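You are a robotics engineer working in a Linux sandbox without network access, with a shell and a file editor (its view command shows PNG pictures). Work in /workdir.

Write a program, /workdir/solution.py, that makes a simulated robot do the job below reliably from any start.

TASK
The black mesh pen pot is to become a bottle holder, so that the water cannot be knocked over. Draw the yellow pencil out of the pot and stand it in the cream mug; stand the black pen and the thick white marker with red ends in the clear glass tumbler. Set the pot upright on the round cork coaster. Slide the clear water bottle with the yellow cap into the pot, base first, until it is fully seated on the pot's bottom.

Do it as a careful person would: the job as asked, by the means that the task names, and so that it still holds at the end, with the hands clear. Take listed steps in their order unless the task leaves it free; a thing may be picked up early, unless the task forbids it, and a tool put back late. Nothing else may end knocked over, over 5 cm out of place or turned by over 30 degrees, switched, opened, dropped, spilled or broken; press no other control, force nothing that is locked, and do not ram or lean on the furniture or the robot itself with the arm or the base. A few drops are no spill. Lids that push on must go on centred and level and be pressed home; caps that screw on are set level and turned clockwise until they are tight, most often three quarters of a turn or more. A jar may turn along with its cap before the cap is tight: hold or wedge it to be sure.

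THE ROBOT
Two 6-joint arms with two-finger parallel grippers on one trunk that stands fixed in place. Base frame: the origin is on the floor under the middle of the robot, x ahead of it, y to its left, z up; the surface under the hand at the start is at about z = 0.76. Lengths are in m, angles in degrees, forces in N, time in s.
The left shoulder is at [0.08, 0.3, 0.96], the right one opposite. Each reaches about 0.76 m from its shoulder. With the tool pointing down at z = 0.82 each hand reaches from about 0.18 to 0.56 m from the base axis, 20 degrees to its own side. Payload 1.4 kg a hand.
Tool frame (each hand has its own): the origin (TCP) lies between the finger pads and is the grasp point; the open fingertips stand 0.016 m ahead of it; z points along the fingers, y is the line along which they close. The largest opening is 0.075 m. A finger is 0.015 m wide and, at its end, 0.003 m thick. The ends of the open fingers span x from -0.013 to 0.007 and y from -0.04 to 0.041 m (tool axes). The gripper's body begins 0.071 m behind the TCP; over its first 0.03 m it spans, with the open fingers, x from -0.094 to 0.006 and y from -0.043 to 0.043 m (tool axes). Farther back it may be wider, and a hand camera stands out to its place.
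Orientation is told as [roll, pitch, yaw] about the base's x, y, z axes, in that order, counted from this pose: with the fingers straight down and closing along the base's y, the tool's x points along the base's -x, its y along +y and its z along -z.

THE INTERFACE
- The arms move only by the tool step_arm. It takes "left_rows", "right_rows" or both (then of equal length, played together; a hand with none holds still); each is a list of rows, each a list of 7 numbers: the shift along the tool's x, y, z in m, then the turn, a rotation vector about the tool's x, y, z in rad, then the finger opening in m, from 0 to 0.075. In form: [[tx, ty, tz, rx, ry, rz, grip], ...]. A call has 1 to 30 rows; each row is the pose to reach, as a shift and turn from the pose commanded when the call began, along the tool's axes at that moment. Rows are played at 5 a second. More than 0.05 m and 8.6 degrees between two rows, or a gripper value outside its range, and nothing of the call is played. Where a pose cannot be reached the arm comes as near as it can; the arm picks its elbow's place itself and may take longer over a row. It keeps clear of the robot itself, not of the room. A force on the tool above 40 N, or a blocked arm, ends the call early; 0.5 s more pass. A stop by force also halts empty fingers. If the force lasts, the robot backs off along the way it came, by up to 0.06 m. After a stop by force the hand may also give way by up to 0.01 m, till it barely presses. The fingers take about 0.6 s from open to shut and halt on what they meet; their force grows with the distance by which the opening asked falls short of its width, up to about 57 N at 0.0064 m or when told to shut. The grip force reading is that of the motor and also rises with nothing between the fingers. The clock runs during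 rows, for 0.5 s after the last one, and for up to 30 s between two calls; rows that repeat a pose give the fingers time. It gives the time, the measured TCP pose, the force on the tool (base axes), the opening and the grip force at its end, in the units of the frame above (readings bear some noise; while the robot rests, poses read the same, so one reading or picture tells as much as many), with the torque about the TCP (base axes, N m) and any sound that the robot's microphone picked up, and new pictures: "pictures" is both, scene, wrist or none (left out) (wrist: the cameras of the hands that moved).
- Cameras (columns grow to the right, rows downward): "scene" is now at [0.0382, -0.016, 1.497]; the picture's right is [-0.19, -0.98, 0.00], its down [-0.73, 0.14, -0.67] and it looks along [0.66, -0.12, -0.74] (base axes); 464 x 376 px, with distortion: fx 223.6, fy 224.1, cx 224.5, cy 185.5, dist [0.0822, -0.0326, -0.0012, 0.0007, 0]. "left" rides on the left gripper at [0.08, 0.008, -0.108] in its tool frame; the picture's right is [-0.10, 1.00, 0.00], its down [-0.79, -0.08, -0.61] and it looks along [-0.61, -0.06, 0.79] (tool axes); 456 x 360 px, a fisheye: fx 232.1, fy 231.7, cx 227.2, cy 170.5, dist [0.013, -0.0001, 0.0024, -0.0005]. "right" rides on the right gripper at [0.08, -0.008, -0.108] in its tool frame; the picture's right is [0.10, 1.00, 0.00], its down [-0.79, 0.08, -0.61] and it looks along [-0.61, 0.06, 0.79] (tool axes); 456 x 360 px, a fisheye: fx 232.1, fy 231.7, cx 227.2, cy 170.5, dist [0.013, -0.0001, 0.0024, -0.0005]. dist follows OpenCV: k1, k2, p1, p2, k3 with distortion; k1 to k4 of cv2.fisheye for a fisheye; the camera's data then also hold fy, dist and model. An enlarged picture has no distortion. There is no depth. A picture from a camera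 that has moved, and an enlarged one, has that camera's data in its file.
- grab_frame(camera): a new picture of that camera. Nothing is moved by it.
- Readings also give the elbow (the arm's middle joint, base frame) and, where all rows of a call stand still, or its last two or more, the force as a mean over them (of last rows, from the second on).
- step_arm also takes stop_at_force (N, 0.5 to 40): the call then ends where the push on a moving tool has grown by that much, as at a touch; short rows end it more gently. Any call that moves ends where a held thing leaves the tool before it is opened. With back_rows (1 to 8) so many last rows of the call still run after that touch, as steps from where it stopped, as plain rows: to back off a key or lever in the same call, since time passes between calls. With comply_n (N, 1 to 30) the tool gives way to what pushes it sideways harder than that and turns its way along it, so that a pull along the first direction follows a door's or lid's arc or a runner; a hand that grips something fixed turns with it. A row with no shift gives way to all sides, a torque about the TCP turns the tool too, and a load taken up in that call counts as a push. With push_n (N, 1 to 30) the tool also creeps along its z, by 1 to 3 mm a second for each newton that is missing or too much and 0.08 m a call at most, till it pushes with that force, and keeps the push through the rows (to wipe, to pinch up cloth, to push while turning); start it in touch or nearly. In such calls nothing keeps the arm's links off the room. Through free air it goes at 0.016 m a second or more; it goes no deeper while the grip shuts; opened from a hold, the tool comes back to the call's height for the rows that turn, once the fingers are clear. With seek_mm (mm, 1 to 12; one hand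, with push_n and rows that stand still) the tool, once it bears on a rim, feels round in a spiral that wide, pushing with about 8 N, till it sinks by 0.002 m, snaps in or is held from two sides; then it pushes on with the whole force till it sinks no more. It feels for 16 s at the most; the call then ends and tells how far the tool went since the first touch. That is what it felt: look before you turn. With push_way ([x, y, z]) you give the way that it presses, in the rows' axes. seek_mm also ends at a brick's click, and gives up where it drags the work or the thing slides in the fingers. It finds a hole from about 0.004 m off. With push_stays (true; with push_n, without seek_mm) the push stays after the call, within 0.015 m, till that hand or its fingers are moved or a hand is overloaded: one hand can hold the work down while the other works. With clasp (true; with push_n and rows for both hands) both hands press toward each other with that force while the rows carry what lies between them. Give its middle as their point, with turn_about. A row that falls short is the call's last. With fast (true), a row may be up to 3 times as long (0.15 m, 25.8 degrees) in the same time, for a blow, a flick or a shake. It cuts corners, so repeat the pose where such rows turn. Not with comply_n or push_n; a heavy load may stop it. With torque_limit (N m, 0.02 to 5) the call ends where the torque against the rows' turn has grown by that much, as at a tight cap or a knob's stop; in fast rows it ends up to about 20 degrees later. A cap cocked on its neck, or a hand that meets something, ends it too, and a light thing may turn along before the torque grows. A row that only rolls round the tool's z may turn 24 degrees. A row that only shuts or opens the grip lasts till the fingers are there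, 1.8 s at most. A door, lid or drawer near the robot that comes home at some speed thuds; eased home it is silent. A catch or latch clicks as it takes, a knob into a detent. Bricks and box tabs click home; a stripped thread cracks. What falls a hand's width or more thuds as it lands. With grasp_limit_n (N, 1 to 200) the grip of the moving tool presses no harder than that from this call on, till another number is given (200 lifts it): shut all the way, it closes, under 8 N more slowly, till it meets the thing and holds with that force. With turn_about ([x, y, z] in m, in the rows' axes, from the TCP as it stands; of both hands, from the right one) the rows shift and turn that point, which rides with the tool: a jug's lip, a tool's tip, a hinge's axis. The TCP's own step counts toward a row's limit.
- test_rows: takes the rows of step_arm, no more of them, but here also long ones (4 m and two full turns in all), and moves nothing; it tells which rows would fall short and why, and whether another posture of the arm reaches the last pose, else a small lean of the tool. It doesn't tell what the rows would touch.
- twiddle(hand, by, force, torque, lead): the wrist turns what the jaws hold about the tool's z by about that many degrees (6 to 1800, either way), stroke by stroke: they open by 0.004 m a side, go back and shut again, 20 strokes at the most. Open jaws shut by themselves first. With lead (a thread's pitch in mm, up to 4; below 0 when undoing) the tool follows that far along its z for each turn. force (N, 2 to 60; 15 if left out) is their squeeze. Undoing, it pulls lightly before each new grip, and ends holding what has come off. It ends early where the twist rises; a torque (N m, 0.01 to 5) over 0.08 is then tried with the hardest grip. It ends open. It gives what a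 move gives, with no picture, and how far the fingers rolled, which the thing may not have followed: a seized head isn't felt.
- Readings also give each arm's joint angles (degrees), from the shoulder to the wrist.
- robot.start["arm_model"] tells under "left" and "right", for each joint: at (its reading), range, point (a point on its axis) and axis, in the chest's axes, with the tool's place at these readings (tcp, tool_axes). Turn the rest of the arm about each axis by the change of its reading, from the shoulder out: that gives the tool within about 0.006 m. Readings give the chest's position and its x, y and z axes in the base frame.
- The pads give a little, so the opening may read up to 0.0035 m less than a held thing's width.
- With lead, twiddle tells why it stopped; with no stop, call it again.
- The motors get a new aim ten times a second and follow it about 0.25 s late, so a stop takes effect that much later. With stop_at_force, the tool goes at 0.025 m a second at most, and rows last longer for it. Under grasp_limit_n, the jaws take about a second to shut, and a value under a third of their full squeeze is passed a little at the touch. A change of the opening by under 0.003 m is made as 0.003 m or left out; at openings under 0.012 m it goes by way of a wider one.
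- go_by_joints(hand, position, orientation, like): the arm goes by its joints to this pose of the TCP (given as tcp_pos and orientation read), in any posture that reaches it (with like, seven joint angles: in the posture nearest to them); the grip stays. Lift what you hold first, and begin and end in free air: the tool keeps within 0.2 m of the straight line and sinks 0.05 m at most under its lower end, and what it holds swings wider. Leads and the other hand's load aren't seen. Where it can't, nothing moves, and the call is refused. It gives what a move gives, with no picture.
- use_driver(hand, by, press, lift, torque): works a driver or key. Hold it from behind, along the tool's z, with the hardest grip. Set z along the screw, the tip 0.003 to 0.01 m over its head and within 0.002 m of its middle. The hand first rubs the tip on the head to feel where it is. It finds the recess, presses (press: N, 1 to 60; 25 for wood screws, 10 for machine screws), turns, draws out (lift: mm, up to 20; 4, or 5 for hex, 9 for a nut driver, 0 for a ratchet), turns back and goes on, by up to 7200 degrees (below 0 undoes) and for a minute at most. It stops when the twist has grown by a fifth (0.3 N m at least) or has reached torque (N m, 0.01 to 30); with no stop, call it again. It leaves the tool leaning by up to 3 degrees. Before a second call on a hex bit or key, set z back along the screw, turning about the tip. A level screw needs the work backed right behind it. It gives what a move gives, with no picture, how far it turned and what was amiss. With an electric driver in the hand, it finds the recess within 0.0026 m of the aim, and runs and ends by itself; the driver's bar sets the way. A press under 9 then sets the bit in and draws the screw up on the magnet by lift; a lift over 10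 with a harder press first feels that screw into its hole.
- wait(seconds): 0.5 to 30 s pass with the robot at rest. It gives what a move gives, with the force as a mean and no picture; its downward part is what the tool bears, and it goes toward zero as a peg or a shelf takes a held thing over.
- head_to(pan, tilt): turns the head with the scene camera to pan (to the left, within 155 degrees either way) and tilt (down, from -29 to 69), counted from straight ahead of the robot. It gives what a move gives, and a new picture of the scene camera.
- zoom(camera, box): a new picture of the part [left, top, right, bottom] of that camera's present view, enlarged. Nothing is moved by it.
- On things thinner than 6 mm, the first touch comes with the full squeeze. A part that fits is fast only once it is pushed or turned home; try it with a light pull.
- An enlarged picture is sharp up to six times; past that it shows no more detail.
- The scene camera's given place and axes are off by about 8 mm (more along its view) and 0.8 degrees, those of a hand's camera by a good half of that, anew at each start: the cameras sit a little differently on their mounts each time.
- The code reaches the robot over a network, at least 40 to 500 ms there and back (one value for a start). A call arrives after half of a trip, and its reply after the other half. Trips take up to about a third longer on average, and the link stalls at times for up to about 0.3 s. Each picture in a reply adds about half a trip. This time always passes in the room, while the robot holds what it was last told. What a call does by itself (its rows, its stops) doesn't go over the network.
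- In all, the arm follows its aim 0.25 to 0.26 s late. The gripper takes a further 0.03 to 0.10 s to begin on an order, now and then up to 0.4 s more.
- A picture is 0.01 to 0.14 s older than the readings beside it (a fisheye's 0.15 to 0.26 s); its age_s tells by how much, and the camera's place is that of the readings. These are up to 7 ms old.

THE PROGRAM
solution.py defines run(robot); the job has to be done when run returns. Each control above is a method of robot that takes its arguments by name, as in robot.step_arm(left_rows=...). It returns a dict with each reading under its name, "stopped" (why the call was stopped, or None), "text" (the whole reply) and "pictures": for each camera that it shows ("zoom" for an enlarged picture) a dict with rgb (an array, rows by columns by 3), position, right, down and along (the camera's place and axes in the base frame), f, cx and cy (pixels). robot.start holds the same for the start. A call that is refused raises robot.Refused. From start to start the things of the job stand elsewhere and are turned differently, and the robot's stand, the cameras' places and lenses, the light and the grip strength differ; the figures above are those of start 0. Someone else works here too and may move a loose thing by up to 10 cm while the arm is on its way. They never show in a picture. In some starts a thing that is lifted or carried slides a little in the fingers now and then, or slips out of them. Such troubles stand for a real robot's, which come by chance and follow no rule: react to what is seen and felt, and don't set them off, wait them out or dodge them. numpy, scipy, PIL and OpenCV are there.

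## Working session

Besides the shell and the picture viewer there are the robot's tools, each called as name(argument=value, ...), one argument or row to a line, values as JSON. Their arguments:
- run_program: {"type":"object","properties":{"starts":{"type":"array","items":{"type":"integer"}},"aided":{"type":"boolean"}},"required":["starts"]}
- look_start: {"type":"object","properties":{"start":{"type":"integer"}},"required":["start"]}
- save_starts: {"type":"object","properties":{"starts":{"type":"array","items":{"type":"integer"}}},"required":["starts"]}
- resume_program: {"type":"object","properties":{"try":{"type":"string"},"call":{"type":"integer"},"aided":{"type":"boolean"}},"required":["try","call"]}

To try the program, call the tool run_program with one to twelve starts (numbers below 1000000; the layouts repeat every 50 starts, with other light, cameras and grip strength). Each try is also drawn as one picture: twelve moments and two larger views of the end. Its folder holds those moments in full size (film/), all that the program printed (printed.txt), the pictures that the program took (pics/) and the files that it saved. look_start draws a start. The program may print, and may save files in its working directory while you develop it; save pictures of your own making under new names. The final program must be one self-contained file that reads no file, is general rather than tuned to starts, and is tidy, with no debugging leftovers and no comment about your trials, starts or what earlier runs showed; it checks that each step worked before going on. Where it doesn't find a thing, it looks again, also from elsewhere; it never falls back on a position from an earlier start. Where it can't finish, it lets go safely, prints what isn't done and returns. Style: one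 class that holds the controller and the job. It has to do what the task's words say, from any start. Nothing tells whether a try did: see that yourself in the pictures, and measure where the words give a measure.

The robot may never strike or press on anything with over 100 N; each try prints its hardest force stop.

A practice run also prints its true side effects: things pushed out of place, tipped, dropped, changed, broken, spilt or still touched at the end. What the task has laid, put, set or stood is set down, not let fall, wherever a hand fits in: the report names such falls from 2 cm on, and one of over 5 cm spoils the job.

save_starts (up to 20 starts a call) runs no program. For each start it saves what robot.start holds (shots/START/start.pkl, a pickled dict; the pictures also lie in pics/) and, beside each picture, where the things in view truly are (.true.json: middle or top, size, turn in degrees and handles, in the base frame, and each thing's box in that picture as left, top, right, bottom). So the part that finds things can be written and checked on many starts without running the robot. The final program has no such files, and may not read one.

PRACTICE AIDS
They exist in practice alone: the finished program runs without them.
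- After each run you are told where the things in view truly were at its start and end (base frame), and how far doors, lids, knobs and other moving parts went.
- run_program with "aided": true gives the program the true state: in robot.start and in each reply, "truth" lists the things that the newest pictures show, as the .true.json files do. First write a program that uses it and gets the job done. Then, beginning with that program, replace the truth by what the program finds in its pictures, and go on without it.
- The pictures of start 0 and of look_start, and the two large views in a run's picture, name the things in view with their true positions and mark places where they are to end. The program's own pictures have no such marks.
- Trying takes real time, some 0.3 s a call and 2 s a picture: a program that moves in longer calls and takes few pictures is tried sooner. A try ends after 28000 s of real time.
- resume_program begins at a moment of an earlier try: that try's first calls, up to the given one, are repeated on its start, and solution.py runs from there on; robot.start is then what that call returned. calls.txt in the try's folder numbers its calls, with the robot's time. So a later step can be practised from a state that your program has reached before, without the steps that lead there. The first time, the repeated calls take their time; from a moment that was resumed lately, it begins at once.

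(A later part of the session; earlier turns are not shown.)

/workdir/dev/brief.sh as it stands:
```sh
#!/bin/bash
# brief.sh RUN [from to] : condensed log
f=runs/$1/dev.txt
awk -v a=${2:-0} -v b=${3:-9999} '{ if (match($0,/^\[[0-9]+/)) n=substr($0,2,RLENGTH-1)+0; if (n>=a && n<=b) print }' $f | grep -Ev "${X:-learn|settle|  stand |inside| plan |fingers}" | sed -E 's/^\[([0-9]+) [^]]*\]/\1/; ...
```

run_program(
  starts=[9,10,11,12,13,14,15,16,17,18],
  aided=true,
)

```text
start 9: the program ran to its end; ended at 473 s after 288 calls; force stops 0; side effects: none; picture: runs/020_start9/film.png
truly, at the start (base frame, m): pencil middle [0.506, 0.023, 0.849], turned -116.0 degrees; mug middle [0.608, 0.327, 0.807], turned 89.0 degrees; marker pen middle [0.475, -0.005, 0.831], turned 109.0 degrees; tumbler middle [0.65, 0.042, 0.806], turned 162.0 degrees; pen middle [0.477, 0.018, 0.835], turned -61.0 degrees; pen pot middle [0.492, -0.006, 0.809], turned 3.0 degrees; coaster middle [0.7, -0.09, 0.763], turned 127.0 degrees; water bottle middle [0.528, -0.266, 0.866], turned 165.0 degrees; lid middle [0.528, -0.266, 0.97], turned 165.0 degrees; control key middle [0.467, -0.589, 0.785], slid to -0.0 (shut 0.0, open 0.004); backtick key middle [0.54, -0.571, 0.792], slid to -0.0 (shut 0.0, open 0.004); caps lock key middle [0.505, -0.586, 0.788], slid to -0.0 (shut 0.0, open 0.004); tab key middle [0.523, -0.58, 0.79], slid to -0.0 (shut 0.0, open 0.004); shift key middle [0.487, -0.595, 0.787], slid to -0.0 (shut 0.0, open 0.004); escape key middle [0.564, -0.566, 0.795], slid to -0.0 (shut 0.0, open 0.004); meta key middle [0.472, -0.612, 0.785], slid to -0.0 (shut 0.0, open 0.004)
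truly, at the end (base frame, m): pencil middle [0.592, 0.299, 0.838], turned 15.0 degrees; mug middle [0.608, 0.327, 0.807], turned 89.0 degrees; marker pen middle [0.63, 0.044, 0.837], turned 0.0 degrees; tumbler middle [0.65, 0.042, 0.806], turned 162.0 degrees; pen middle [0.635, 0.022, 0.837], turned 25.0 degrees; pen pot middle [0.7, -0.088, 0.815], turned -13.0 degrees; coaster middle [0.7, -0.09, 0.763], turned 127.0 degrees; water bottle middle [0.704, -0.089, 0.876], turned 173.0 degrees; tab key middle [0.523, -0.58, 0.79], slid to -0.0 (shut 0.0, open 0.004); backtick key middle [0.54, -0.571, 0.792], slid to -0.0 (shut 0.0, open 0.004); meta key middle [0.472, -0.612, 0.785], slid to -0.0 (shut 0.0, open 0.004); escape key middle [0.564, -0.566, 0.795], slid to -0.0 (shut 0.0, open 0.004)
truly, parts that move: control key slides from 0 (shut) to 4 (open) mm: -0 at the start, -0 to -0 on the way, -0 at the end; backtick key slides from 0 (shut) to 4 (open) mm: -0 at the start, -0 to -0 on the way, -0 at the end; caps lock key slides from 0 (shut) to 4 (open) mm: -0 at the start, -0 to -0 on the way, -0 at the end; tab key slides from 0 (shut) to 4 (open) mm: -0 at the start, -0 to -0 on the way, -0 at the end; shift key slides from 0 (shut) to 4 (open) mm: -0 at the start, -0 to -0 on the way, -0 at the end; escape key slides from 0 (shut) to 4 (open) mm: -0 at the start, -0 to -0 on the way, -0 at the end; meta key slides from 0 (shut) to 4 (open) mm: -0 at the start, -0 to -0 on the way, -0 at the end; one key slides from 0 (shut) to 4 (open) mm: -0 at the start, -0 to -0 on the way, -0 at the end
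The job is done.

start 10: the program ran to its end; ended at 414 s after 309 calls; force stops 0; side effects: none; picture: runs/020_start10/film.png
truly, at the start (base frame, m): pencil middle [0.476, 0.027, 0.849], turned 150.0 degrees; mug middle [0.569, 0.213, 0.807], turned 116.0 degrees; marker pen middle [0.45, 0.06, 0.831], turned 16.0 degrees; tumbler middle [0.641, 0.02, 0.806], turned 157.0 degrees; pen middle [0.473, 0.056, 0.835], turned -155.0 degrees; pen pot middle [0.448, 0.043, 0.809], turned -91.0 degrees; coaster middle [0.453, -0.125, 0.763], turned 21.0 degrees; water bottle middle [0.62, -0.21, 0.866], turned -131.0 degrees; lid middle [0.62, -0.21, 0.97], turned -131.0 degrees; backtick key middle [0.49, -0.621, 0.792], slid to -0.0 (shut 0.0, open 0.004); escape key middle [0.514, -0.616, 0.795], slid to -0.0 (shut 0.0, open 0.004); tab key middle [0.473, -0.63, 0.79], slid to -0.0 (shut 0.0, open 0.004); control key middle [0.417, -0.639, 0.785], slid to -0.0 (shut 0.0, open 0.004); caps lock key middle [0.455, -0.636, 0.788], slid to -0.0 (shut 0.0, open 0.004); shift key middle [0.437, -0.645, 0.787], slid to -0.0 (shut 0.0, open 0.004); one key middle [0.494, -0.64, 0.792], slid to -0.0 (shut 0.0, open 0.004)
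truly, at the end (base frame, m): pencil middle [0.552, 0.18, 0.851], turned 30.0 degrees; mug middle [0.569, 0.213, 0.807], turned 116.0 degrees; marker pen middle [0.635, 0.045, 0.839], turned -63.0 degrees; tumbler middle [0.641, 0.02, 0.806], turned 157.0 degrees; pen middle [0.637, -0.008, 0.841], turned 66.0 degrees; pen pot middle [0.454, -0.125, 0.815], turned -95.0 degrees; coaster middle [0.453, -0.125, 0.763], turned 21.0 degrees; water bottle middle [0.457, -0.123, 0.876], turned -131.0 degrees; lid middle [0.457, -0.123, 0.98], turned -131.0 degrees
truly, parts that move: backtick key slides from 0 (shut) to 4 (open) mm: -0 at the start, -0 to -0 on the way, -0 at the end; escape key slides from 0 (shut) to 4 (open) mm: -0 at the start, -0 to -0 on the way, -0 at the end; tab key slides from 0 (shut) to 4 (open) mm: -0 at the start, -0 to -0 on the way, -0 at the end; control key slides from 0 (shut) to 4 (open) mm: -0 at the start, -0 to -0 on the way, -0 at the end; caps lock key slides from 0 (shut) to 4 (open) mm: -0 at the start, -0 to -0 on the way, -0 at the end; shift key slides from 0 (shut) to 4 (open) mm: -0 at the start, -0 to -0 on the way, -0 at the end; one key slides from 0 (shut) to 4 (open) mm: -0 at the start, -0 to -0 on the way, -0 at the end; monitor power button slides from 0 (shut) to 2 (open) mm: -0 at the start, -0 to -0 on the way, -0 at the end
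The job is done.

start 11: the program ran to its end; ended at 382 s after 289 calls; force stops 0; side effects: none; picture: runs/020_start11/film.png
truly, at the start (base frame, m): pencil middle [0.445, 0.066, 0.849], turned 65.0 degrees; mug middle [0.527, 0.246, 0.807], turned 126.0 degrees; marker pen middle [0.476, 0.094, 0.831], turned -70.0 degrees; tumbler middle [0.666, 0.053, 0.806], turned 81.0 degrees; pen middle [0.474, 0.071, 0.835], turned 120.0 degrees; pen pot middle [0.459, 0.095, 0.809], turned -176.0 degrees; coaster middle [0.494, -0.139, 0.763], turned -71.0 degrees; water bottle middle [0.615, -0.163, 0.866], turned 81.0 degrees; lid middle [0.615, -0.163, 0.97], turned 81.0 degrees; backtick key middle [0.49, -0.571, 0.792], slid to -0.0 (shut 0.0, open 0.004); escape key middle [0.514, -0.566, 0.795], slid to -0.0 (shut 0.0, open 0.004); tab key middle [0.473, -0.58, 0.79], slid to -0.0 (shut 0.0, open 0.004); control key middle [0.417, -0.589, 0.785], slid to -0.0 (shut 0.0, open 0.004); caps lock key middle [0.455, -0.586, 0.788], slid to -0.0 (shut 0.0, open 0.004); shift key middle [0.437, -0.595, 0.787], slid to -0.0 (shut 0.0, open 0.004); one key middle [0.494, -0.59, 0.792], slid to -0.0 (shut 0.0, open 0.004)
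truly, at the end (base frame, m): pencil middle [0.52, 0.223, 0.837], turned 21.0 degrees; mug middle [0.527, 0.246, 0.807], turned 126.0 degrees; marker pen middle [0.642, 0.055, 0.839], turned -10.0 degrees; tumbler middle [0.666, 0.053, 0.806], turned 81.0 degrees; pen middle [0.688, 0.072, 0.841], turned -146.0 degrees; pen pot middle [0.486, -0.135, 0.815], turned -175.0 degrees; coaster middle [0.494, -0.139, 0.763], turned -71.0 degrees; water bottle middle [0.483, -0.135, 0.876], turned 79.0 degrees; lid middle [0.483, -0.135, 0.98], turned 79.0 degrees; control key middle [0.417, -0.589, 0.785], slid to -0.0 (shut 0.0, open 0.004); shift key middle [0.437, -0.595, 0.787], slid to -0.0 (shut 0.0, open 0.004); meta key middle [0.422, -0.612, 0.785], slid to -0.0 (shut 0.0, open 0.004); z key middle [0.444, -0.625, 0.787], slid to -0.0 (shut 0.0, open 0.004); alt key middle [0.426, -0.636, 0.785], slid to -0.0 (shut 0.0, open 0.004)
truly, parts that move: backtick key slides from 0 (shut) to 4 (open) mm: -0 at the start, -0 to -0 on the way, -0 at the end; escape key slides from 0 (shut) to 4 (open) mm: -0 at the start, -0 to -0 on the way, -0 at the end; tab key slides from 0 (shut) to 4 (open) mm: -0 at the start, -0 to -0 on the way, -0 at the end; control key slides from 0 (shut) to 4 (open) mm: -0 at the start, -0 to -0 on the way, -0 at the end; caps lock key slides from 0 (shut) to 4 (open) mm: -0 at the start, -0 to -0 on the way, -0 at the end; shift key slides from 0 (shut) to 4 (open) mm: -0 at the start, -0 to -0 on the way, -0 at the end; one key slides from 0 (shut) to 4 (open) mm: -0 at the start, -0 to -0 on the way, -0 at the end; monitor power button slides from 0 (shut) to 2 (open) mm: -0 at the start, -0 to -0 on the way, -0 at the end
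The job is done.

start 12: the program ran to its end; ended at 357 s after 266 calls; force stops 0; side effects: none; picture: runs/020_start12/film.png
truly, at the start (base frame, m): pencil middle [0.527, 0.111, 0.849], turned -87.0 degrees; mug middle [0.554, 0.328, 0.807], turned 62.0 degrees; marker pen middle [0.514, 0.072, 0.831], turned 139.0 degrees; tumbler middle [0.721, 0.072, 0.806], turned -107.0 degrees; pen middle [0.504, 0.093, 0.835], turned -32.0 degrees; pen pot middle [0.529, 0.079, 0.809], turned 33.0 degrees; coaster middle [0.641, -0.113, 0.763], turned 152.0 degrees; water bottle middle [0.595, -0.251, 0.866], turned -80.0 degrees; lid middle [0.595, -0.251, 0.97], turned -80.0 degrees; control key middle [0.467, -0.589, 0.785], slid to -0.0 (shut 0.0, open 0.004); backtick key middle [0.54, -0.571, 0.792], slid to -0.0 (shut 0.0, open 0.004); caps lock key middle [0.505, -0.586, 0.788], slid to -0.0 (shut 0.0, open 0.004); tab key middle [0.523, -0.58, 0.79], slid to -0.0 (shut 0.0, open 0.004); shift key middle [0.487, -0.595, 0.787], slid to -0.0 (shut 0.0, open 0.004); escape key middle [0.564, -0.566, 0.795], slid to -0.0 (shut 0.0, open 0.004); meta key middle [0.472, -0.612, 0.785], slid to -0.0 (shut 0.0, open 0.004)
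truly, at the end (base frame, m): pencil middle [0.537, 0.296, 0.838], turned 46.0 degrees; mug middle [0.554, 0.328, 0.807], turned 63.0 degrees; marker pen middle [0.697, 0.072, 0.839], turned 8.0 degrees; tumbler middle [0.721, 0.072, 0.806], turned -107.0 degrees; pen middle [0.743, 0.09, 0.842], turned -139.0 degrees; pen pot middle [0.636, -0.114, 0.815], turned 32.0 degrees; coaster middle [0.641, -0.113, 0.763], turned 153.0 degrees; water bottle middle [0.637, -0.11, 0.876], turned -76.0 degrees; lid middle [0.637, -0.11, 0.98], turned -76.0 degrees; backtick key middle [0.54, -0.571, 0.792], slid to -0.0 (shut 0.0, open 0.004); escape key middle [0.564, -0.566, 0.795], slid to -0.0 (shut 0.0, open 0.004)
truly, parts that move: control key slides from 0 (shut) to 4 (open) mm: -0 at the start, -0 to -0 on the way, -0 at the end; backtick key slides from 0 (shut) to 4 (open) mm: -0 at the start, -0 to -0 on the way, -0 at the end; caps lock key slides from 0 (shut) to 4 (open) mm: -0 at the start, -0 to -0 on the way, -0 at the end; tab key slides from 0 (shut) to 4 (open) mm: -0 at the start, -0 to -0 on the way, -0 at the end; shift key slides from 0 (shut) to 4 (open) mm: -0 at the start, -0 to -0 on the way, -0 at the end; escape key slides from 0 (shut) to 4 (open) mm: -0 at the start, -0 to -0 on the way, -0 at the end; meta key slides from 0 (shut) to 4 (open) mm: -0 at the start, -0 to -0 on the way, -0 at the end; one key slides from 0 (shut) to 4 (open) mm: -0 at the start, -0 to -0 on the way, -0 at the end
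The job is done.

start 13: the program ran to its end; ended at 293 s after 221 calls; force stops 0; side effects: tumbler tipped; tumbler was pushed out of place; picture: runs/020_start13/film.png
truly, at the start (base frame, m): pencil middle [0.628, 0.153, 0.849], turned -125.0 degrees; mug middle [0.476, 0.279, 0.807], turned -29.0 degrees; marker pen middle [0.594, 0.131, 0.831], turned 101.0 degrees; tumbler middle [0.634, 0.251, 0.806], turned 75.0 degrees; pen middle [0.599, 0.153, 0.835], turned -70.0 degrees; pen pot middle [0.61, 0.127, 0.809], turned -5.0 degrees; coaster middle [0.584, 0.003, 0.763], turned 65.0 degrees; water bottle middle [0.57, -0.166, 0.866], turned 40.0 degrees; lid middle [0.57, -0.166, 0.97], turned 40.0 degrees; backtick key middle [0.49, -0.521, 0.792], slid to -0.0 (shut 0.0, open 0.004); control key middle [0.417, -0.539, 0.785], slid to -0.0 (shut 0.0, open 0.004); tab key middle [0.473, -0.53, 0.79], slid to -0.0 (shut 0.0, open 0.004); caps lock key middle [0.455, -0.536, 0.788], slid to -0.0 (shut 0.0, open 0.004); escape key middle [0.514, -0.516, 0.795], slid to -0.0 (shut 0.0, open 0.004); shift key middle [0.437, -0.545, 0.787], slid to -0.0 (shut 0.0, open 0.004); one key middle [0.494, -0.54, 0.792], slid to -0.0 (shut 0.0, open 0.004)
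truly, at the end (base frame, m): pencil middle [0.486, 0.271, 0.851], turned 137.0 degrees; mug middle [0.476, 0.279, 0.807], turned -29.0 degrees; marker pen middle [0.621, 0.159, 0.771], turned 76.0 degrees; tumbler middle [0.631, 0.201, 0.797], turned -3.0 degrees; pen middle [0.582, 0.083, 0.766], turned 147.0 degrees; pen pot middle [0.48, 0.112, 0.809], turned -114.0 degrees; coaster middle [0.584, 0.003, 0.763], turned 65.0 degrees; water bottle middle [0.57, -0.166, 0.866], turned 40.0 degrees; lid middle [0.57, -0.166, 0.97], turned 40.0 degrees; control key middle [0.417, -0.539, 0.785], slid to -0.0 (shut 0.0, open 0.004); shift key middle [0.437, -0.545, 0.787], slid to -0.0 (shut 0.0, open 0.004); backtick key middle [0.49, -0.521, 0.792], slid to -0.0 (shut 0.0, open 0.004); meta key middle [0.422, -0.562, 0.785], slid to -0.0 (shut 0.0, open 0.004); escape key middle [0.514, -0.516, 0.795], slid to -0.0 (shut 0.0, open 0.004); microphone middle [0.274, -0.703, 1.199], turned to -0.0 degrees (shut -90.0, open 90.0); function one key middle [0.518, -0.54, 0.795], slid to -0.0 (shut 0.0, open 0.004)
truly, parts that move: backtick key slides from 0 (shut) to 4 (open) mm: -0 at the start, -0 to -0 on the way, -0 at the end; control key slides from 0 (shut) to 4 (open) mm: -0 at the start, -0 to -0 on the way, -0 at the end; tab key slides from 0 (shut) to 4 (open) mm: -0 at the start, -0 to -0 on the way, -0 at the end; caps lock key slides from 0 (shut) to 4 (open) mm: -0 at the start, -0 to -0 on the way, -0 at the end; escape key slides from 0 (shut) to 4 (open) mm: -0 at the start, -0 to -0 on the way, -0 at the end; shift key slides from 0 (shut) to 4 (open) mm: -0 at the start, -0 to -0 on the way, -0 at the end; one key slides from 0 (shut) to 4 (open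) mm: -0 at the start, -0 to -0 on the way, -0 at the end; function one key slides from 0 (shut) to 4 (open) mm: -0 at the start, -0 to -0 on the way, -0 at the end
Setback: the left arm was stopped: stopped in row 10 (left hand): the arm was blocked (hand on something outside); the commanded pose is now the measured one.
Setback: the marker was not found.
Setback: the marker was not found.
Setback: the marker was not found.

start 14: the program ran to its end; ended at 383 s after 276 calls; force stops 0; side effects: none; picture: runs/020_start14/film.png
truly, at the start (base frame, m): pencil middle [0.416, -0.078, 0.849], turned 129.0 degrees; mug middle [0.416, 0.17, 0.807], turned 5.0 degrees; marker pen middle [0.404, -0.038, 0.831], turned -6.0 degrees; tumbler middle [0.612, 0.083, 0.806], turned 169.0 degrees; pen middle [0.424, -0.05, 0.835], turned -176.0 degrees; pen pot middle [0.396, -0.053, 0.809], turned -112.0 degrees; coaster middle [0.569, -0.084, 0.763], turned 159.0 degrees; water bottle middle [0.419, -0.264, 0.866], turned 95.0 degrees; lid middle [0.419, -0.264, 0.97], turned 95.0 degrees; control key middle [0.367, -0.639, 0.785], slid to -0.0 (shut 0.0, open 0.004); backtick key middle [0.44, -0.621, 0.792], slid to -0.0 (shut 0.0, open 0.004); tab key middle [0.423, -0.63, 0.79], slid to -0.0 (shut 0.0, open 0.004); caps lock key middle [0.405, -0.636, 0.788], slid to -0.0 (shut 0.0, open 0.004); escape key middle [0.464, -0.616, 0.795], slid to -0.0 (shut 0.0, open 0.004); pen middle [0.74, 0.345, 0.765], turned -6.0 degrees; shift key middle [0.387, -0.645, 0.787], slid to -0.0 (shut 0.0, open 0.004)
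truly, at the end (base frame, m): pencil middle [0.404, 0.149, 0.838], turned 87.0 degrees; mug middle [0.416, 0.17, 0.807], turned 5.0 degrees; marker pen middle [0.617, 0.06, 0.84], turned 92.0 degrees; tumbler middle [0.612, 0.083, 0.806], turned 169.0 degrees; pen middle [0.589, 0.1, 0.842], turned -25.0 degrees; pen pot middle [0.567, -0.084, 0.815], turned -109.0 degrees; coaster middle [0.569, -0.084, 0.763], turned 159.0 degrees; water bottle middle [0.568, -0.083, 0.876], turned 93.0 degrees; lid middle [0.568, -0.083, 0.98], turned 93.0 degrees; tab key middle [0.423, -0.63, 0.79], slid to -0.0 (shut 0.0, open 0.004); control key middle [0.367, -0.639, 0.785], slid to -0.0 (shut 0.0, open 0.004); caps lock key middle [0.405, -0.636, 0.788], slid to -0.0 (shut 0.0, open 0.004); shift key middle [0.387, -0.645, 0.787], slid to -0.0 (shut 0.0, open 0.004)
truly, parts that move: control key slides from 0 (shut) to 4 (open) mm: -0 at the start, -0 to -0 on the way, -0 at the end; backtick key slides from 0 (shut) to 4 (open) mm: -0 at the start, -0 to -0 on the way, -0 at the end; tab key slides from 0 (shut) to 4 (open) mm: -0 at the start, -0 to -0 on the way, -0 at the end; caps lock key slides from 0 (shut) to 4 (open) mm: -0 at the start, -0 to -0 on the way, -0 at the end; escape key slides from 0 (shut) to 4 (open) mm: -0 at the start, -0 to -0 on the way, -0 at the end; shift key slides from 0 (shut) to 4 (open) mm: -0 at the start, -0 to -0 on the way, -0 at the end; one key slides from 0 (shut) to 4 (open) mm: -0 at the start, -0 to -0 on the way, -0 at the end; function one key slides from 0 (shut) to 4 (open) mm: -0 at the start, -0 to -0 on the way, -0 at the end
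The job is done.

start 15: the program ran to its end; ended at 369 s after 267 calls; force stops 0; side effects: none; picture: runs/020_start15/film.png
truly, at the start (base frame, m): pencil middle [0.428, 0.052, 0.849], turned 45.0 degrees; mug middle [0.558, 0.258, 0.807], turned 130.0 degrees; marker pen middle [0.466, 0.067, 0.831], turned -89.0 degrees; tumbler middle [0.569, 0.037, 0.806], turned 88.0 degrees; pen middle [0.457, 0.046, 0.835], turned 100.0 degrees; pen pot middle [0.451, 0.074, 0.809], turned 164.0 degrees; coaster middle [0.448, -0.056, 0.763], turned 106.0 degrees; water bottle middle [0.511, -0.326, 0.867], turned -82.0 degrees; lid middle [0.512, -0.327, 0.97], turned -82.0 degrees; backtick key middle [0.49, -0.621, 0.792], slid to -0.0 (shut 0.0, open 0.004); escape key middle [0.514, -0.616, 0.795], slid to -0.0 (shut 0.0, open 0.004); tab key middle [0.473, -0.63, 0.79], slid to -0.0 (shut 0.0, open 0.004); caps lock key middle [0.455, -0.636, 0.788], slid to -0.0 (shut 0.0, open 0.004); control key middle [0.417, -0.639, 0.785], slid to -0.0 (shut 0.0, open 0.004); shift key middle [0.437, -0.645, 0.787], slid to -0.0 (shut 0.0, open 0.004); one key middle [0.494, -0.64, 0.792], slid to -0.0 (shut 0.0, open 0.004)
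truly, at the end (base frame, m): pencil middle [0.55, 0.241, 0.838], turned -7.0 degrees; mug middle [0.558, 0.258, 0.807], turned 130.0 degrees; marker pen middle [0.552, 0.054, 0.839], turned -41.0 degrees; tumbler middle [0.569, 0.037, 0.806], turned 88.0 degrees; pen middle [0.589, 0.015, 0.841], turned 134.0 degrees; pen pot middle [0.451, -0.055, 0.815], turned 170.0 degrees; coaster middle [0.448, -0.056, 0.763], turned 106.0 degrees; water bottle middle [0.454, -0.053, 0.876], turned -65.0 degrees; lid middle [0.454, -0.053, 0.98], turned -65.0 degrees; control key middle [0.417, -0.639, 0.785], slid to -0.0 (shut 0.0, open 0.004)
truly, parts that move: backtick key slides from 0 (shut) to 4 (open) mm: -0 at the start, -0 to -0 on the way, -0 at the end; escape key slides from 0 (shut) to 4 (open) mm: -0 at the start, -0 to -0 on the way, -0 at the end; tab key slides from 0 (shut) to 4 (open) mm: -0 at the start, -0 to -0 on the way, -0 at the end; caps lock key slides from 0 (shut) to 4 (open) mm: -0 at the start, -0 to -0 on the way, -0 at the end; control key slides from 0 (shut) to 4 (open) mm: -0 at the start, -0 to -0 on the way, -0 at the end; shift key slides from 0 (shut) to 4 (open) mm: -0 at the start, -0 to -0 on the way, -0 at the end; one key slides from 0 (shut) to 4 (open) mm: -0 at the start, -0 to -0 on the way, -0 at the end; function one key slides from 0 (shut) to 4 (open) mm: -0 at the start, -0 to -0 on the way, -0 at the end
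The job is done.

start 16: the program ran to its end; ended at 455 s after 300 calls; force stops 0; side effects: none; picture: runs/020_start16/film.png
truly, at the start (base frame, m): pencil middle [0.455, -0.059, 0.849], turned 114.0 degrees; mug middle [0.501, 0.224, 0.807], turned -79.0 degrees; marker pen middle [0.454, -0.018, 0.831], turned -20.0 degrees; tumbler middle [0.554, 0.014, 0.806], turned 83.0 degrees; pen middle [0.47, -0.034, 0.835], turned 169.0 degrees; pen pot middle [0.442, -0.03, 0.809], turned -127.0 degrees; coaster middle [0.629, -0.126, 0.763], turned 126.0 degrees; water bottle middle [0.468, -0.334, 0.866], turned -99.0 degrees; control key middle [0.417, -0.639, 0.785], slid to -0.0 (shut 0.0, open 0.004); caps lock key middle [0.455, -0.636, 0.788], slid to -0.0 (shut 0.0, open 0.004); shift key middle [0.437, -0.645, 0.787], slid to -0.0 (shut 0.0, open 0.004); tab key middle [0.473, -0.63, 0.79], slid to -0.0 (shut 0.0, open 0.004); backtick key middle [0.49, -0.621, 0.792], slid to -0.0 (shut 0.0, open 0.004); escape key middle [0.514, -0.616, 0.795], slid to -0.0 (shut 0.0, open 0.004); meta key middle [0.422, -0.662, 0.785], slid to -0.0 (shut 0.0, open 0.004); one key middle [0.494, -0.64, 0.792], slid to -0.0 (shut 0.0, open 0.004)
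truly, at the end (base frame, m): pencil middle [0.501, 0.223, 0.837], turned 93.0 degrees; mug middle [0.501, 0.224, 0.807], turned -79.0 degrees; marker pen middle [0.53, 0.016, 0.839], turned -5.0 degrees; tumbler middle [0.554, 0.014, 0.806], turned 83.0 degrees; pen middle [0.546, 0.022, 0.829], turned -63.0 degrees; pen pot middle [0.626, -0.125, 0.815], turned -116.0 degrees; coaster middle [0.629, -0.126, 0.763], turned 126.0 degrees; water bottle middle [0.627, -0.122, 0.876], turned -97.0 degrees; lid middle [0.627, -0.122, 0.98], turned -97.0 degrees
truly, parts that move: control key slides from 0 (shut) to 4 (open) mm: -0 at the start, -0 to -0 on the way, -0 at the end; caps lock key slides from 0 (shut) to 4 (open) mm: -0 at the start, -0 to -0 on the way, -0 at the end; shift key slides from 0 (shut) to 4 (open) mm: -0 at the start, -0 to -0 on the way, -0 at the end; tab key slides from 0 (shut) to 4 (open) mm: -0 at the start, -0 to -0 on the way, -0 at the end; backtick key slides from 0 (shut) to 4 (open) mm: -0 at the start, -0 to -0 on the way, -0 at the end; escape key slides from 0 (shut) to 4 (open) mm: -0 at the start, -0 to -0 on the way, -0 at the end; meta key slides from 0 (shut) to 4 (open) mm: -0 at the start, -0 to -0 on the way, -0 at the end; one key slides from 0 (shut) to 4 (open) mm: -0 at the start, -0 to -0 on the way, -0 at the end
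Setback: the pot slipped out of the fingers.
The job is done.

start 17: the program ran to its end; ended at 371 s after 267 calls; force stops 0; side effects: none; picture: runs/020_start17/film.png
truly, at the start (base frame, m): pencil middle [0.504, 0.071, 0.849], turned 127.0 degrees; mug middle [0.482, 0.307, 0.807], turned -90.0 degrees; marker pen middle [0.494, 0.111, 0.831], turned -7.0 degrees; tumbler middle [0.6, 0.214, 0.806], turned 82.0 degrees; pen middle [0.513, 0.099, 0.835], turned -178.0 degrees; pen pot middle [0.485, 0.097, 0.809], turned -114.0 degrees; coaster middle [0.626, -0.083, 0.763], turned -87.0 degrees; water bottle middle [0.467, -0.017, 0.866], turned 47.0 degrees; backtick key middle [0.49, -0.571, 0.792], slid to -0.0 (shut 0.0, open 0.004); escape key middle [0.514, -0.566, 0.795], slid to -0.0 (shut 0.0, open 0.004); tab key middle [0.473, -0.58, 0.79], slid to -0.0 (shut 0.0, open 0.004); control key middle [0.417, -0.589, 0.785], slid to -0.0 (shut 0.0, open 0.004); caps lock key middle [0.455, -0.586, 0.788], slid to -0.0 (shut 0.0, open 0.004); lid middle [0.467, -0.017, 0.97], turned 47.0 degrees; shift key middle [0.437, -0.595, 0.787], slid to -0.0 (shut 0.0, open 0.004); one key middle [0.494, -0.59, 0.792], slid to -0.0 (shut 0.0, open 0.004)
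truly, at the end (base frame, m): pencil middle [0.484, 0.294, 0.851], turned 90.0 degrees; mug middle [0.482, 0.307, 0.807], turned -90.0 degrees; marker pen middle [0.578, 0.203, 0.839], turned 28.0 degrees; tumbler middle [0.6, 0.214, 0.806], turned 82.0 degrees; pen middle [0.614, 0.218, 0.829], turned 162.0 degrees; pen pot middle [0.62, -0.081, 0.815], turned -113.0 degrees; coaster middle [0.626, -0.083, 0.763], turned -87.0 degrees; water bottle middle [0.621, -0.083, 0.876], turned 47.0 degrees; lid middle [0.621, -0.083, 0.98], turned 47.0 degrees; control key middle [0.417, -0.589, 0.785], slid to -0.0 (shut 0.0, open 0.004); shift key middle [0.437, -0.595, 0.787], slid to -0.0 (shut 0.0, open 0.004); meta key middle [0.422, -0.612, 0.785], slid to -0.0 (shut 0.0, open 0.004); z key middle [0.444, -0.625, 0.787], slid to -0.0 (shut 0.0, open 0.004)
truly, parts that move: backtick key slides from 0 (shut) to 4 (open) mm: -0 at the start, -0 to -0 on the way, -0 at the end; escape key slides from 0 (shut) to 4 (open) mm: -0 at the start, -0 to -0 on the way, -0 at the end; tab key slides from 0 (shut) to 4 (open) mm: -0 at the start, -0 to -0 on the way, -0 at the end; control key slides from 0 (shut) to 4 (open) mm: -0 at the start, -0 to -0 on the way, -0 at the end; caps lock key slides from 0 (shut) to 4 (open) mm: -0 at the start, -0 to -0 on the way, -0 at the end; shift key slides from 0 (shut) to 4 (open) mm: -0 at the start, -0 to -0 on the way, -0 at the end; one key slides from 0 (shut) to 4 (open) mm: -0 at the start, -0 to -0 on the way, -0 at the end; monitor power button slides from 0 (shut) to 2 (open) mm: -0 at the start, -0 to -0 on the way, -0 at the end
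The job is done.

start 18: the program ran to its end; ended at 451 s after 339 calls; force stops 0; side effects: none; picture: runs/020_start18/film.png
truly, at the start (base frame, m): pencil middle [0.479, 0.018, 0.849], turned 72.0 degrees; mug middle [0.658, 0.299, 0.807], turned 37.0 degrees; marker pen middle [0.506, 0.049, 0.831], turned -62.0 degrees; tumbler middle [0.644, 0.126, 0.806], turned 72.0 degrees; pen middle [0.507, 0.026, 0.835], turned 127.0 degrees; pen pot middle [0.489, 0.048, 0.809], turned -169.0 degrees; coaster middle [0.707, -0.031, 0.763], turned 117.0 degrees; water bottle middle [0.504, -0.127, 0.866], turned -28.0 degrees; lid middle [0.504, -0.127, 0.97], turned -28.0 degrees; control key middle [0.467, -0.539, 0.785], slid to -0.0 (shut 0.0, open 0.004); caps lock key middle [0.505, -0.536, 0.788], slid to -0.0 (shut 0.0, open 0.004); tab key middle [0.523, -0.53, 0.79], slid to -0.0 (shut 0.0, open 0.004); shift key middle [0.487, -0.545, 0.787], slid to -0.0 (shut 0.0, open 0.004); backtick key middle [0.54, -0.521, 0.792], slid to -0.0 (shut 0.0, open 0.004); escape key middle [0.564, -0.516, 0.795], slid to -0.0 (shut 0.0, open 0.004); meta key middle [0.472, -0.562, 0.785], slid to -0.0 (shut 0.0, open 0.004)
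truly, at the end (base frame, m): pencil middle [0.619, 0.27, 0.85], turned 28.0 degrees; mug middle [0.658, 0.299, 0.807], turned 37.0 degrees; marker pen middle [0.621, 0.121, 0.839], turned 0.0 degrees; tumbler middle [0.644, 0.126, 0.806], turned 72.0 degrees; pen middle [0.669, 0.141, 0.841], turned -153.0 degrees; pen pot middle [0.697, -0.033, 0.815], turned 174.0 degrees; coaster middle [0.707, -0.031, 0.763], turned 117.0 degrees; water bottle middle [0.695, -0.034, 0.876], turned -25.0 degrees; tab key middle [0.523, -0.53, 0.79], slid to -0.0 (shut 0.0, open 0.004); backtick key middle [0.54, -0.521, 0.792], slid to -0.0 (shut 0.0, open 0.004); escape key middle [0.564, -0.516, 0.795], slid to -0.0 (shut 0.0, open 0.004); one key middle [0.544, -0.54, 0.792], slid to -0.0 (shut 0.0, open 0.004); function one key middle [0.568, -0.54, 0.795], slid to -0.0 (shut 0.0, open 0.004); two key middle [0.548, -0.558, 0.792], slid to -0.0 (shut 0.0, open 0.004); function two key middle [0.572, -0.558, 0.795], slid to -0.0 (shut 0.0, open 0.004)
truly, parts that move: control key slides from 0 (shut) to 4 (open) mm: -0 at the start, -0 to -0 on the way, -0 at the end; caps lock key slides from 0 (shut) to 4 (open) mm: -0 at the start, -0 to -0 on the way, -0 at the end; tab key slides from 0 (shut) to 4 (open) mm: -0 at the start, -0 to -0 on the way, -0 at the end; shift key slides from 0 (shut) to 4 (open) mm: -0 at the start, -0 to -0 on the way, -0 at the end; backtick key slides from 0 (shut) to 4 (open) mm: -0 at the start, -0 to -0 on the way, -0 at the end; escape key slides from 0 (shut) to 4 (open) mm: -0 at the start, -0 to -0 on the way, -0 at the end; meta key slides from 0 (shut) to 4 (open) mm: -0 at the start, -0 to -0 on the way, -0 at the end; function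 one key slides from 0 (shut) to 4 (open) mm: -0 at the start, -0 to -0 on the way, -0 at the end
Setback: the right arm was stopped: stopped in row 3 (right hand): the arm was blocked; the commanded pose is now the measured one.
Setback: the coaster was not found.
Setback: the coaster was not found.
Setback: the coaster was not found.
```

```bash
cd /workdir; grep -H -E 'TRUE|TEXT|PRINT Set' runs/020*/dev.txt | cut -c6-200| sed -E 's/ +/ /g; s/dev.txt//' | uniq; X='learn|settle|inside|fingers|stand (stand|bottle|mug|coaster)' W=130 dev/brief.sh 020_start13 70 185
```

```text
020_start13/: TRUE move pen [-6. -6. -1.] tilt 99 call 96
020_start13/: TRUE move pen [ 25. -23. -10.] tilt 60 call 98
020_start13/: TRUE move pot [-10. 4. 2.] tilt 3 call 145
020_start13/: TRUE move pot [-6. 3. 96.] tilt 4 call 146
020_start13/: TRUE move pot [ 3. 0. 14.] tilt 3 call 147
020_start13/: TRUE move marker [13. 7. 0.] tilt 103 call 150
020_start13/: TRUE move pot [ 26. 133. 9.] tilt 37 call 150
020_start13/: TRUE move marker [-6. 12. -7.] tilt 113 call 157
020_start13/: TRUE move pot [ 11. 11. -19.] tilt 40 call 157
020_start13/: TRUE move pot [ 3. 0. 11.] tilt 41 call 158
020_start13/: TRUE move pot [ 8. -10. 1.] tilt 37 call 165
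020_start13/: TRUE move pot [ 4. 2. -11.] tilt 37 call 171
020_start13/: TRUE move marker [40. -4. 2.] tilt 140 call 175
020_start13/: TRUE move tumbler [25. -1. 10.] tilt 27 call 175
020_start13/: TRUE move pot [ 27. -10. -22.] tilt 47 call 175
020_start13/: TRUE move marker [ 6. -1. -1.] tilt 142 call 176
020_start13/: TRUE move pot [10. 0. -2.] tilt 45 call 176
020_start13/: TEXT 176 t: 241.2 left joints allow a turn about the tool's z of: [150.0, -90.0] stops so far: 1 stopped in row 10 (left hand): the arm was blocked (hand on something outsi
020_start13/:PRINT Setback: the left arm was stopped: stopped in row 10 (left hand): the arm was blocked (hand on something outside); the commanded pose is now the measured one.
020_start13/: TRUE move marker [-70. -80. -61.] tilt 2 call 177
020_start13/: TRUE move tumbler [-32. -48. -19.] tilt 87 call 177
020_start13/: TRUE move pot [-141. -134. -87.] tilt 0 call 177
020_start13/: TRUE move pot [-72. -18. 0.] tilt 0 call 178
020_start13/:PRINT Setback: the marker was not found.
020_start15/: TRUE move bottle [-34. -2. 128.] tilt 4 call 2
020_start15/: TRUE move bottle [ -7. -15. 45.] tilt 6 call 5
020_start15/: TRUE move bottle [ -33. 1. -172.] tilt 2 call 9
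020_start15/: TEXT 9 t: 12.3 right joints allow a turn about the tool's z of: [100.0, -140.0] heard: thud
020_start16/: TEXT 196 t: 311.9 right joints allow a turn about the tool's z of: [140.0, -100.0] stopped in row 15 (right hand): the held thing left the tool; the commanded pose is now t
020_start16/:PRINT Setback: the pot slipped out of the fingers.
020_start18/: TRUE move pot [-5. -2. 3.] tilt 5 call 244
020_start18/: TEXT 244 t: 336.4 right joints allow a turn about the tool's z of: [110.0, -120.0] stops so far: 1 stopped in row 3 (right hand): the arm was blocked; the commanded pose is
020_start18/:PRINT Setback: the right arm was stopped: stopped in row 3 (right hand): the arm was blocked; the commanded pose is now the measured one.
020_start18/:PRINT Setback: the coaster was not found.
72 SET DOWN
80 stand pot [610.8 124.2 0. ] tilt 0 q 1.38 1 107520
80 stand tumbler [636.7 250. 0. ] tilt 0 q 5.43 1 107520
84 STOCK [{'pen': 'tumbler', 'marker': 'tumbler'}, {'pot': 'coaster'}, {'bottle': 'pot'}]
84 plan pen left cost 10.1 [591.5 160.9 883.1] az -67 dip 35
84 plan pen right cost 30.4 [583.8 152.3 890.8] az 14 dip 15
84 plan marker left cost 10.1 [594.7 134.1 884. ] az -72 dip 32
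84 plan marker right cost 42.9 [592.8 122.7 892. ] az 72 dip 12
84 PICK marker left
92 stand pot [609.9 124.4 0. ] tilt 0 q 1.44 3 8649
92 stand tumbler [635.9 249.6 0. ] tilt 0 q 5.60 3 8649
92 plan marker left cost 18.0 [594.4 134. 884. ] az -72 dip 32
 TRUE move pen [-6. -6. -1.] tilt 99 call 96
 TRUE move pen [ 25. -23. -10.] tilt 60 call 98
98 LIFTED gap 0.0161
99 plan place ('left', 'tumbler') [633.3 225.2 893.3] az -35 dip 37
106 stand pot [611.8 126.7 0. ] tilt 0 q 1.54 3 8649
106 stand tumbler [636.7 249.6 0. ] tilt 0 q 5.20 3 8649
106 held marker q 2.13 change [ 2.1 0.8 -0.5 -0.1 0.2 0.2] [637.6 242.5 120. ] tilt 9
106 centre [637.3 231.8 186.7] true [636. 230. 187.] z [0.879, 1.016]
106 plan place ('left', 'tumbler') [634.8 223.9 894.6] az -35 dip 37
116 stand pot [609.3 124.4 0. ] tilt 0 q 1.60 3 8649
116 stand tumbler [636.3 249.6 0. ] tilt 0 q 5.14 3 8649
116 held marker q 1.86 change [-1.2 0.8 2.3 -0.1 -0.9 0.2] [638.2 238.4 29.7] tilt 9
116 centre [637.4 228.2 96.4] true [635. 227. 96.] z [0.787, 0.925]
119 SET DOWN
127 stand pot [611.2 125.8 0. ] tilt 0 q 1.64 1 107520
127 stand tumbler [636.7 250. 0. ] tilt 0 q 4.62 1 107520
131 STOCK [{'pen': 'tumbler'}, {'pot': 'coaster'}, {'bottle': 'pot'}]
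131 plan pen left cost 28.9 [607.6 91.6 872.6] az -0 dip 28
131 plan pen right cost 52.5 [607.4 90.6 871.9] az 6 dip 23
131 PICK pen left
139 stand pot [607.9 126.2 0. ] tilt 0 q 1.24 3 8649
139 stand tumbler [637.1 250.4 0. ] tilt 0 q 4.12 3 8649
139 plan pen left cost 24.2 [604.5 92.4 864. ] az 0 dip 27
 TRUE move pot [-10. 4. 2.] tilt 3 call 145
 TRUE move pot [-6. 3. 96.] tilt 4 call 146
 TRUE move pot [ 3. 0. 14.] tilt 3 call 147
148 LIFTED gap 0.0087
149 plan place ('left', 'tumbler') [633. 278.8 901.7] az 37 dip 27
 TRUE move marker [13. 7. 0.] tilt 103 call 150
 TRUE move pot [ 26. 133. 9.] tilt 37 call 150
156 stand pot [640.4 226.7 0. ] tilt 0 q 0.65 3 8649
156 stand pot [621.6 136.8 0. ] tilt 0 q 0.05 3 49
156 MISS pot
156 stand tumbler [635.1 250.4 0. ] tilt 0 q 3.24 3 8649
156 held pen q 1.66 change [ 5.9 8.7 -13.8 -0.1 -1.5 5.3] [619. 256.6 120.5] tilt 5
156 centre [621.7 262. 191.2] true [625. 267. 189.] z [0.878, 1.021]
156 plan place ('left', 'tumbler') [644.7 291.4 900.2] az 28 dip 27
 TRUE move marker [-6. 12. -7.] tilt 113 call 157
 TRUE move pot [ 11. 11. -19.] tilt 40 call 157
 TRUE move pot [ 3. 0. 11.] tilt 41 call 158
164 stand pot [627.7 227.3 0. ] tilt 0 q 0.68 3 8649
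164 stand pot [604.1 131.6 0. ] tilt 0 q 0.08 3 49
164 MISS pot
164 stand tumbler [635.5 249.6 0. ] tilt 0 q 5.64 3 8649
164 held pen q 1.55 change [-2.5 0.4 8.7 -0.4 -3.3 0.7] [642.4 267. 116.4] tilt 7
164 centre [639.7 275.3 186.9] true [639. 277. 187.] z [0.876, 1.017]
164 plan place ('left', 'tumbler') [666.6 280.3 900.4] az 21 dip 34
 TRUE move pot [ 8. -10. 1.] tilt 37 call 165
170 stand pot [626.7 228. 0. ] tilt 0 q 0.49 3 8649
170 stand pot [603.9 131.3 0. ] tilt 0 q 0.07 3 49
170 MISS pot
170 stand tumbler [635.5 249.6 0. ] tilt 0 q 5.17 3 8649
170 held pen q 1.50 change [ 1.4 -0.2 -2.3 -0.2 0.9 0.2] [639.3 257. 119.1] tilt 10
170 centre [648.3 265.1 189.1] true [648. 268. 189.] z [0.878, 1.019]
170 plan place ('left', 'tumbler') [666.8 281.3 900.6] az 21 dip 33
 TRUE move pot [ 4. 2. -11.] tilt 37 call 171
 TRUE move marker [40. -4. 2.] tilt 140 call 175
 TRUE move tumbler [25. -1. 10.] tilt 27 call 175
 TRUE move pot [ 27. -10. -22.] tilt 47 call 175
 TRUE move marker [ 6. -1. -1.] tilt 142 call 176
 TRUE move pot [10. 0. -2.] tilt 45 call 176
 TEXT 176 t: 241.2 left joints allow a turn about the tool's z of: [150.0, -90.0] stops so far: 1 stopped in row 10 (left hand): t
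PRINT Setback: the left arm was stopped: stopped in row 10 (left hand): the arm was blocked (hand on something outside); the comma
 TRUE move marker [-70. -80. -61.] tilt 2 call 177
 TRUE move tumbler [-32. -48. -19.] tilt 87 call 177
 TRUE move pot [-141. -134. -87.] tilt 0 call 177
 TRUE move pot [-72. -18. 0.] tilt 0 call 178
185 SET DOWN
```

View /workdir/runs/020_start13/film.png

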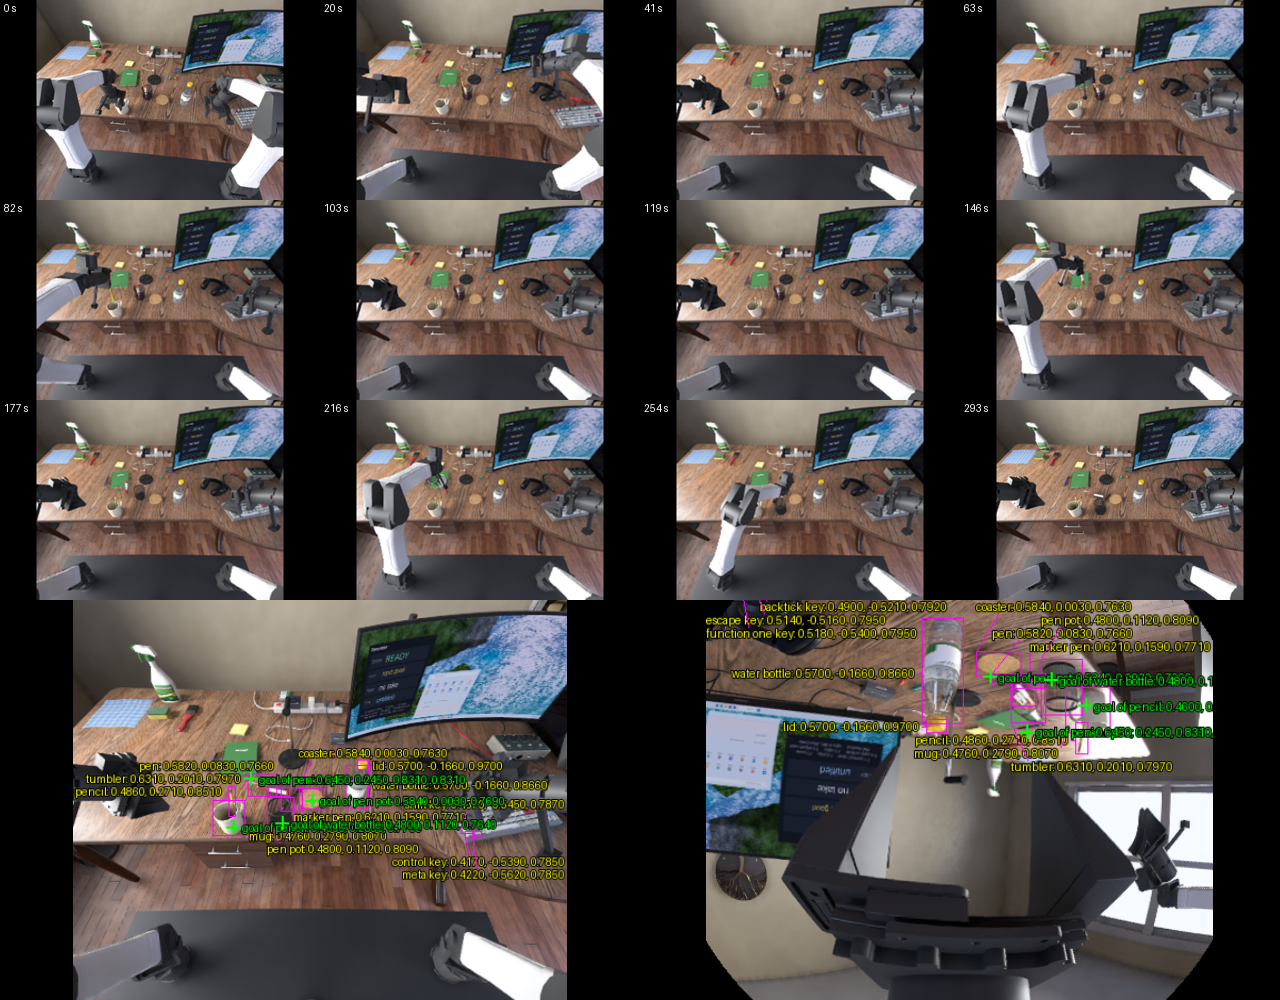

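```bash
cd /workdir && cat > dev/pot.sh <<'E'
#!/bin/bash
# lines between PICK $2 and the following STOCK
awk -v n="PICK $2" 'index($0,n){p=1} p{print} /STOCK/{p=0}' runs/$1/dev.txt | grep -Ev "${X:-learn|inside|stand (stand|mug|tumbler)}" | sed -E 's/^\[([0-9]+) [^]]*\]/\1/; s/ +/ /g' | cut -c1-${W:-130}
E
chmod +x dev/pot.sh; dev/pot.sh 020_start18 pot | grep -v 'stand bottle' | tail -32; dev/pot.sh 020_start18 bottle | head -48 | tail -36
```

```text
171 PICK pot right
173 fingers right 0.03 gap 0.03
174 settle [-0.9 -0.5 -0.8 -0.5 0.3 -0.1] lead [0. 0. 0. 0. 0. 0.]
179 stand pot [494.3 43.4 0. ] tilt 0 q 1.30 3 8649
179 plan pot right cost 6.6 [475.3 75.8 852.1] az 40 dip 25
181 settle [-0.6 -0.1 -0.4 -0.3 -0. 0. ] lead [ 0.2 0.8 -0.1 0.2 0. 0.1]
182 settle [-0.9 -1.3 -1. -0.4 0.1 -0.1] lead [ 0.2 0.8 -0.1 0.2 0. 0.1]
183 fingers right 0.0 gap 0.0073
184 settle [ 0.6 0.8 -3.7 0.2 0.1 -0.1] lead [ 0.2 0.8 -0.1 0.2 0. 0.1]
184 LIFTED gap 0.0073
185 plan place ('right', 'coaster') [716.3 2.2 861.4] az 8 dip 24
187 settle [ 0.4 0.5 -0.1 0.1 -0.2 -0.2] lead [-0.6 -2.2 -5. -0.4 0.6 -0.3]
192 stand coaster [713.8 -36.5 0. ] tilt 0 q 1.08 3 8649
192 held pot q 2.04 change [-4.6 0.1 10.2 0.2 0.3 -0.5] [723.7 -30.9 36. ] tilt 0
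192 centre [723.8 -30.6 85. ] true [715. -24. 87.] z [0.796, 0.899]
192 plan place ('right', 'coaster') [705.6 -0.5 861.7] az 8 dip 24
197 settle [-0.1 -1.6 -2.8 -0.2 0.2 -0.3] lead [-0.2 -1.4 2.3 -0.3 -0. 0. ]
198 settle [-0.3 -0.4 0.8 0. -0.1 -0.1] lead [-0.2 -1.4 2.3 -0.3 -0. 0. ]
203 stand coaster [711.5 -35.9 0. ] tilt 0 q 0.80 3 8649
203 held pot q 1.76 change [-1.1 0.8 0.1 -0.1 -1.5 0.2] [714.6 -37. 19.5] tilt 2
203 centre [713.3 -37.3 68.5] true [706. -31. 70.] z [0.778, 0.882]
206 fingers right 0.03 gap 0.0303
207 SET DOWN
215 stand pot [708.7 -39.1 6. ] tilt 0 q 1.85 1 107520
215 stand coaster [710.4 -36.7 0. ] tilt 0 q 1.23 1 107520
215 stand pot [708.7 -39.1 6. ] tilt 0 q 1.86 1 169
219 STOCK [{'bottle': 'pot'}]
240 stand pot [708.7 -38. 6. ] tilt 0 q 1.47 2 8649
240 stand coaster [709.7 -35.3 0. ] tilt 0 q 1.22 2 8649
240 held bottle q 1.55 change [ 6.1 -0.3 0.7 -0. 0.2 -0.1] [706. -40.8 118.5] tilt 1
240 centre [707.3 -40.3 226.5] true [701. -36. 233.] z [0.886, 1.1]
240 plan place ('right', 'pot') [709.3 -37.7 973.8] az 24 dip 10
 TRUE move pot [-5. -2. 3.] tilt 5 call 244
 TEXT 244 t: 336.4 right joints allow a turn about the tool's z of: [110.0, -120.0] stops so far: 1 stopped in row 3 (right hand):
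PRINT Setback: the right arm was stopped: stopped in row 3 (right hand): the arm was blocked; the commanded pose is now the measur
249 settle [-0.8 0.6 -0.7 0.1 -0.3 0.2] lead [-8.1 -3. -8.3 -1.4 3.7 0.1]
252 fingers right 0.053 gap 0.0529
253 SET DOWN
261 stand bottle [ 500. -135.9 0. ] tilt 0 q 1.89 1 107520
261 stand bottle [ 500. -135.8 0. ] tilt 0 q 1.89 1 49
261 stand pot [708.3 -39.1 6. ] tilt 0 q 1.86 1 107520
261 stand coaster [939.6 299.5 0. ] tilt 0 q 0.84 1 107520
261 stand coaster [710.4 -37. 0. ] tilt 0 q 1.23 1 49
261 stand pot [708.3 -39.1 6. ] tilt 0 q 1.86 1 169
265 STOCK [{'bottle': 'pot'}]
265 PICK bottle right
267 fingers right 0.053 gap 0.0529
270 settle [ 0.8 0.2 0.6 0.2 -0.4 0. ] lead [-7.8 -3.4 -0.4 -1.3 3.3 -0. ]
275 stand bottle [ 499.2 -135.3 0. ] tilt 0 q 1.87 3 8649
275 plan bottle right cost 4.8 [ 499.2 -135.3 957. ] az 24 dip 10
276 settle [-0.4 -1. 0.3 -0. 0.3 0. ] lead [-7.8 -3.4 -0.4 -1.3 3.3 -0. ]
279 settle [ 0.5 0.3 0.5 0.3 -0.1 0.1] lead [-10.7 -4.9 -2.4 -1.2 3.1 -0. ]
280 fingers right 0.0 gap 0.0301
282 settle [-1.4 -0.6 4.4 0.1 -0.5 0. ] lead [-7.9 -3.7 -4.6 -1.6 3.7 0.1]
282 LIFTED gap 0.03
283 plan place ('right', 'pot') [708.7 -38.9 967.4] az 24 dip 9
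286 settle [-1. 0.4 3.6 0.2 -0.4 -0. ] lead [ 0.6 -0.1 -24.9 -1.6 4.1 -0.1]
290 stand pot [708.5 -37.7 6. ] tilt 0 q 1.57 2 8649
290 stand coaster [710.4 -35.7 0. ] tilt 0 q 1.30 2 8649
290 held bottle q 1.47 change [ 7.1 -1.2 -0.6 0.1 0.5 -0.3] [707.4 -39.9 124.6] tilt 0
290 centre [707.4 -39.4 232.6] true [701. -35. 240.] z [0.893, 1.107]
290 plan place ('right', 'pot') [708.8 -37.4 974.4] az 24 dip 9
291 settle [-0.5 -0.4 1.5 0.1 0.3 0. ] lead [ 0.6 -0.1 -24.9 -1.6 4.1 -0.1]
```

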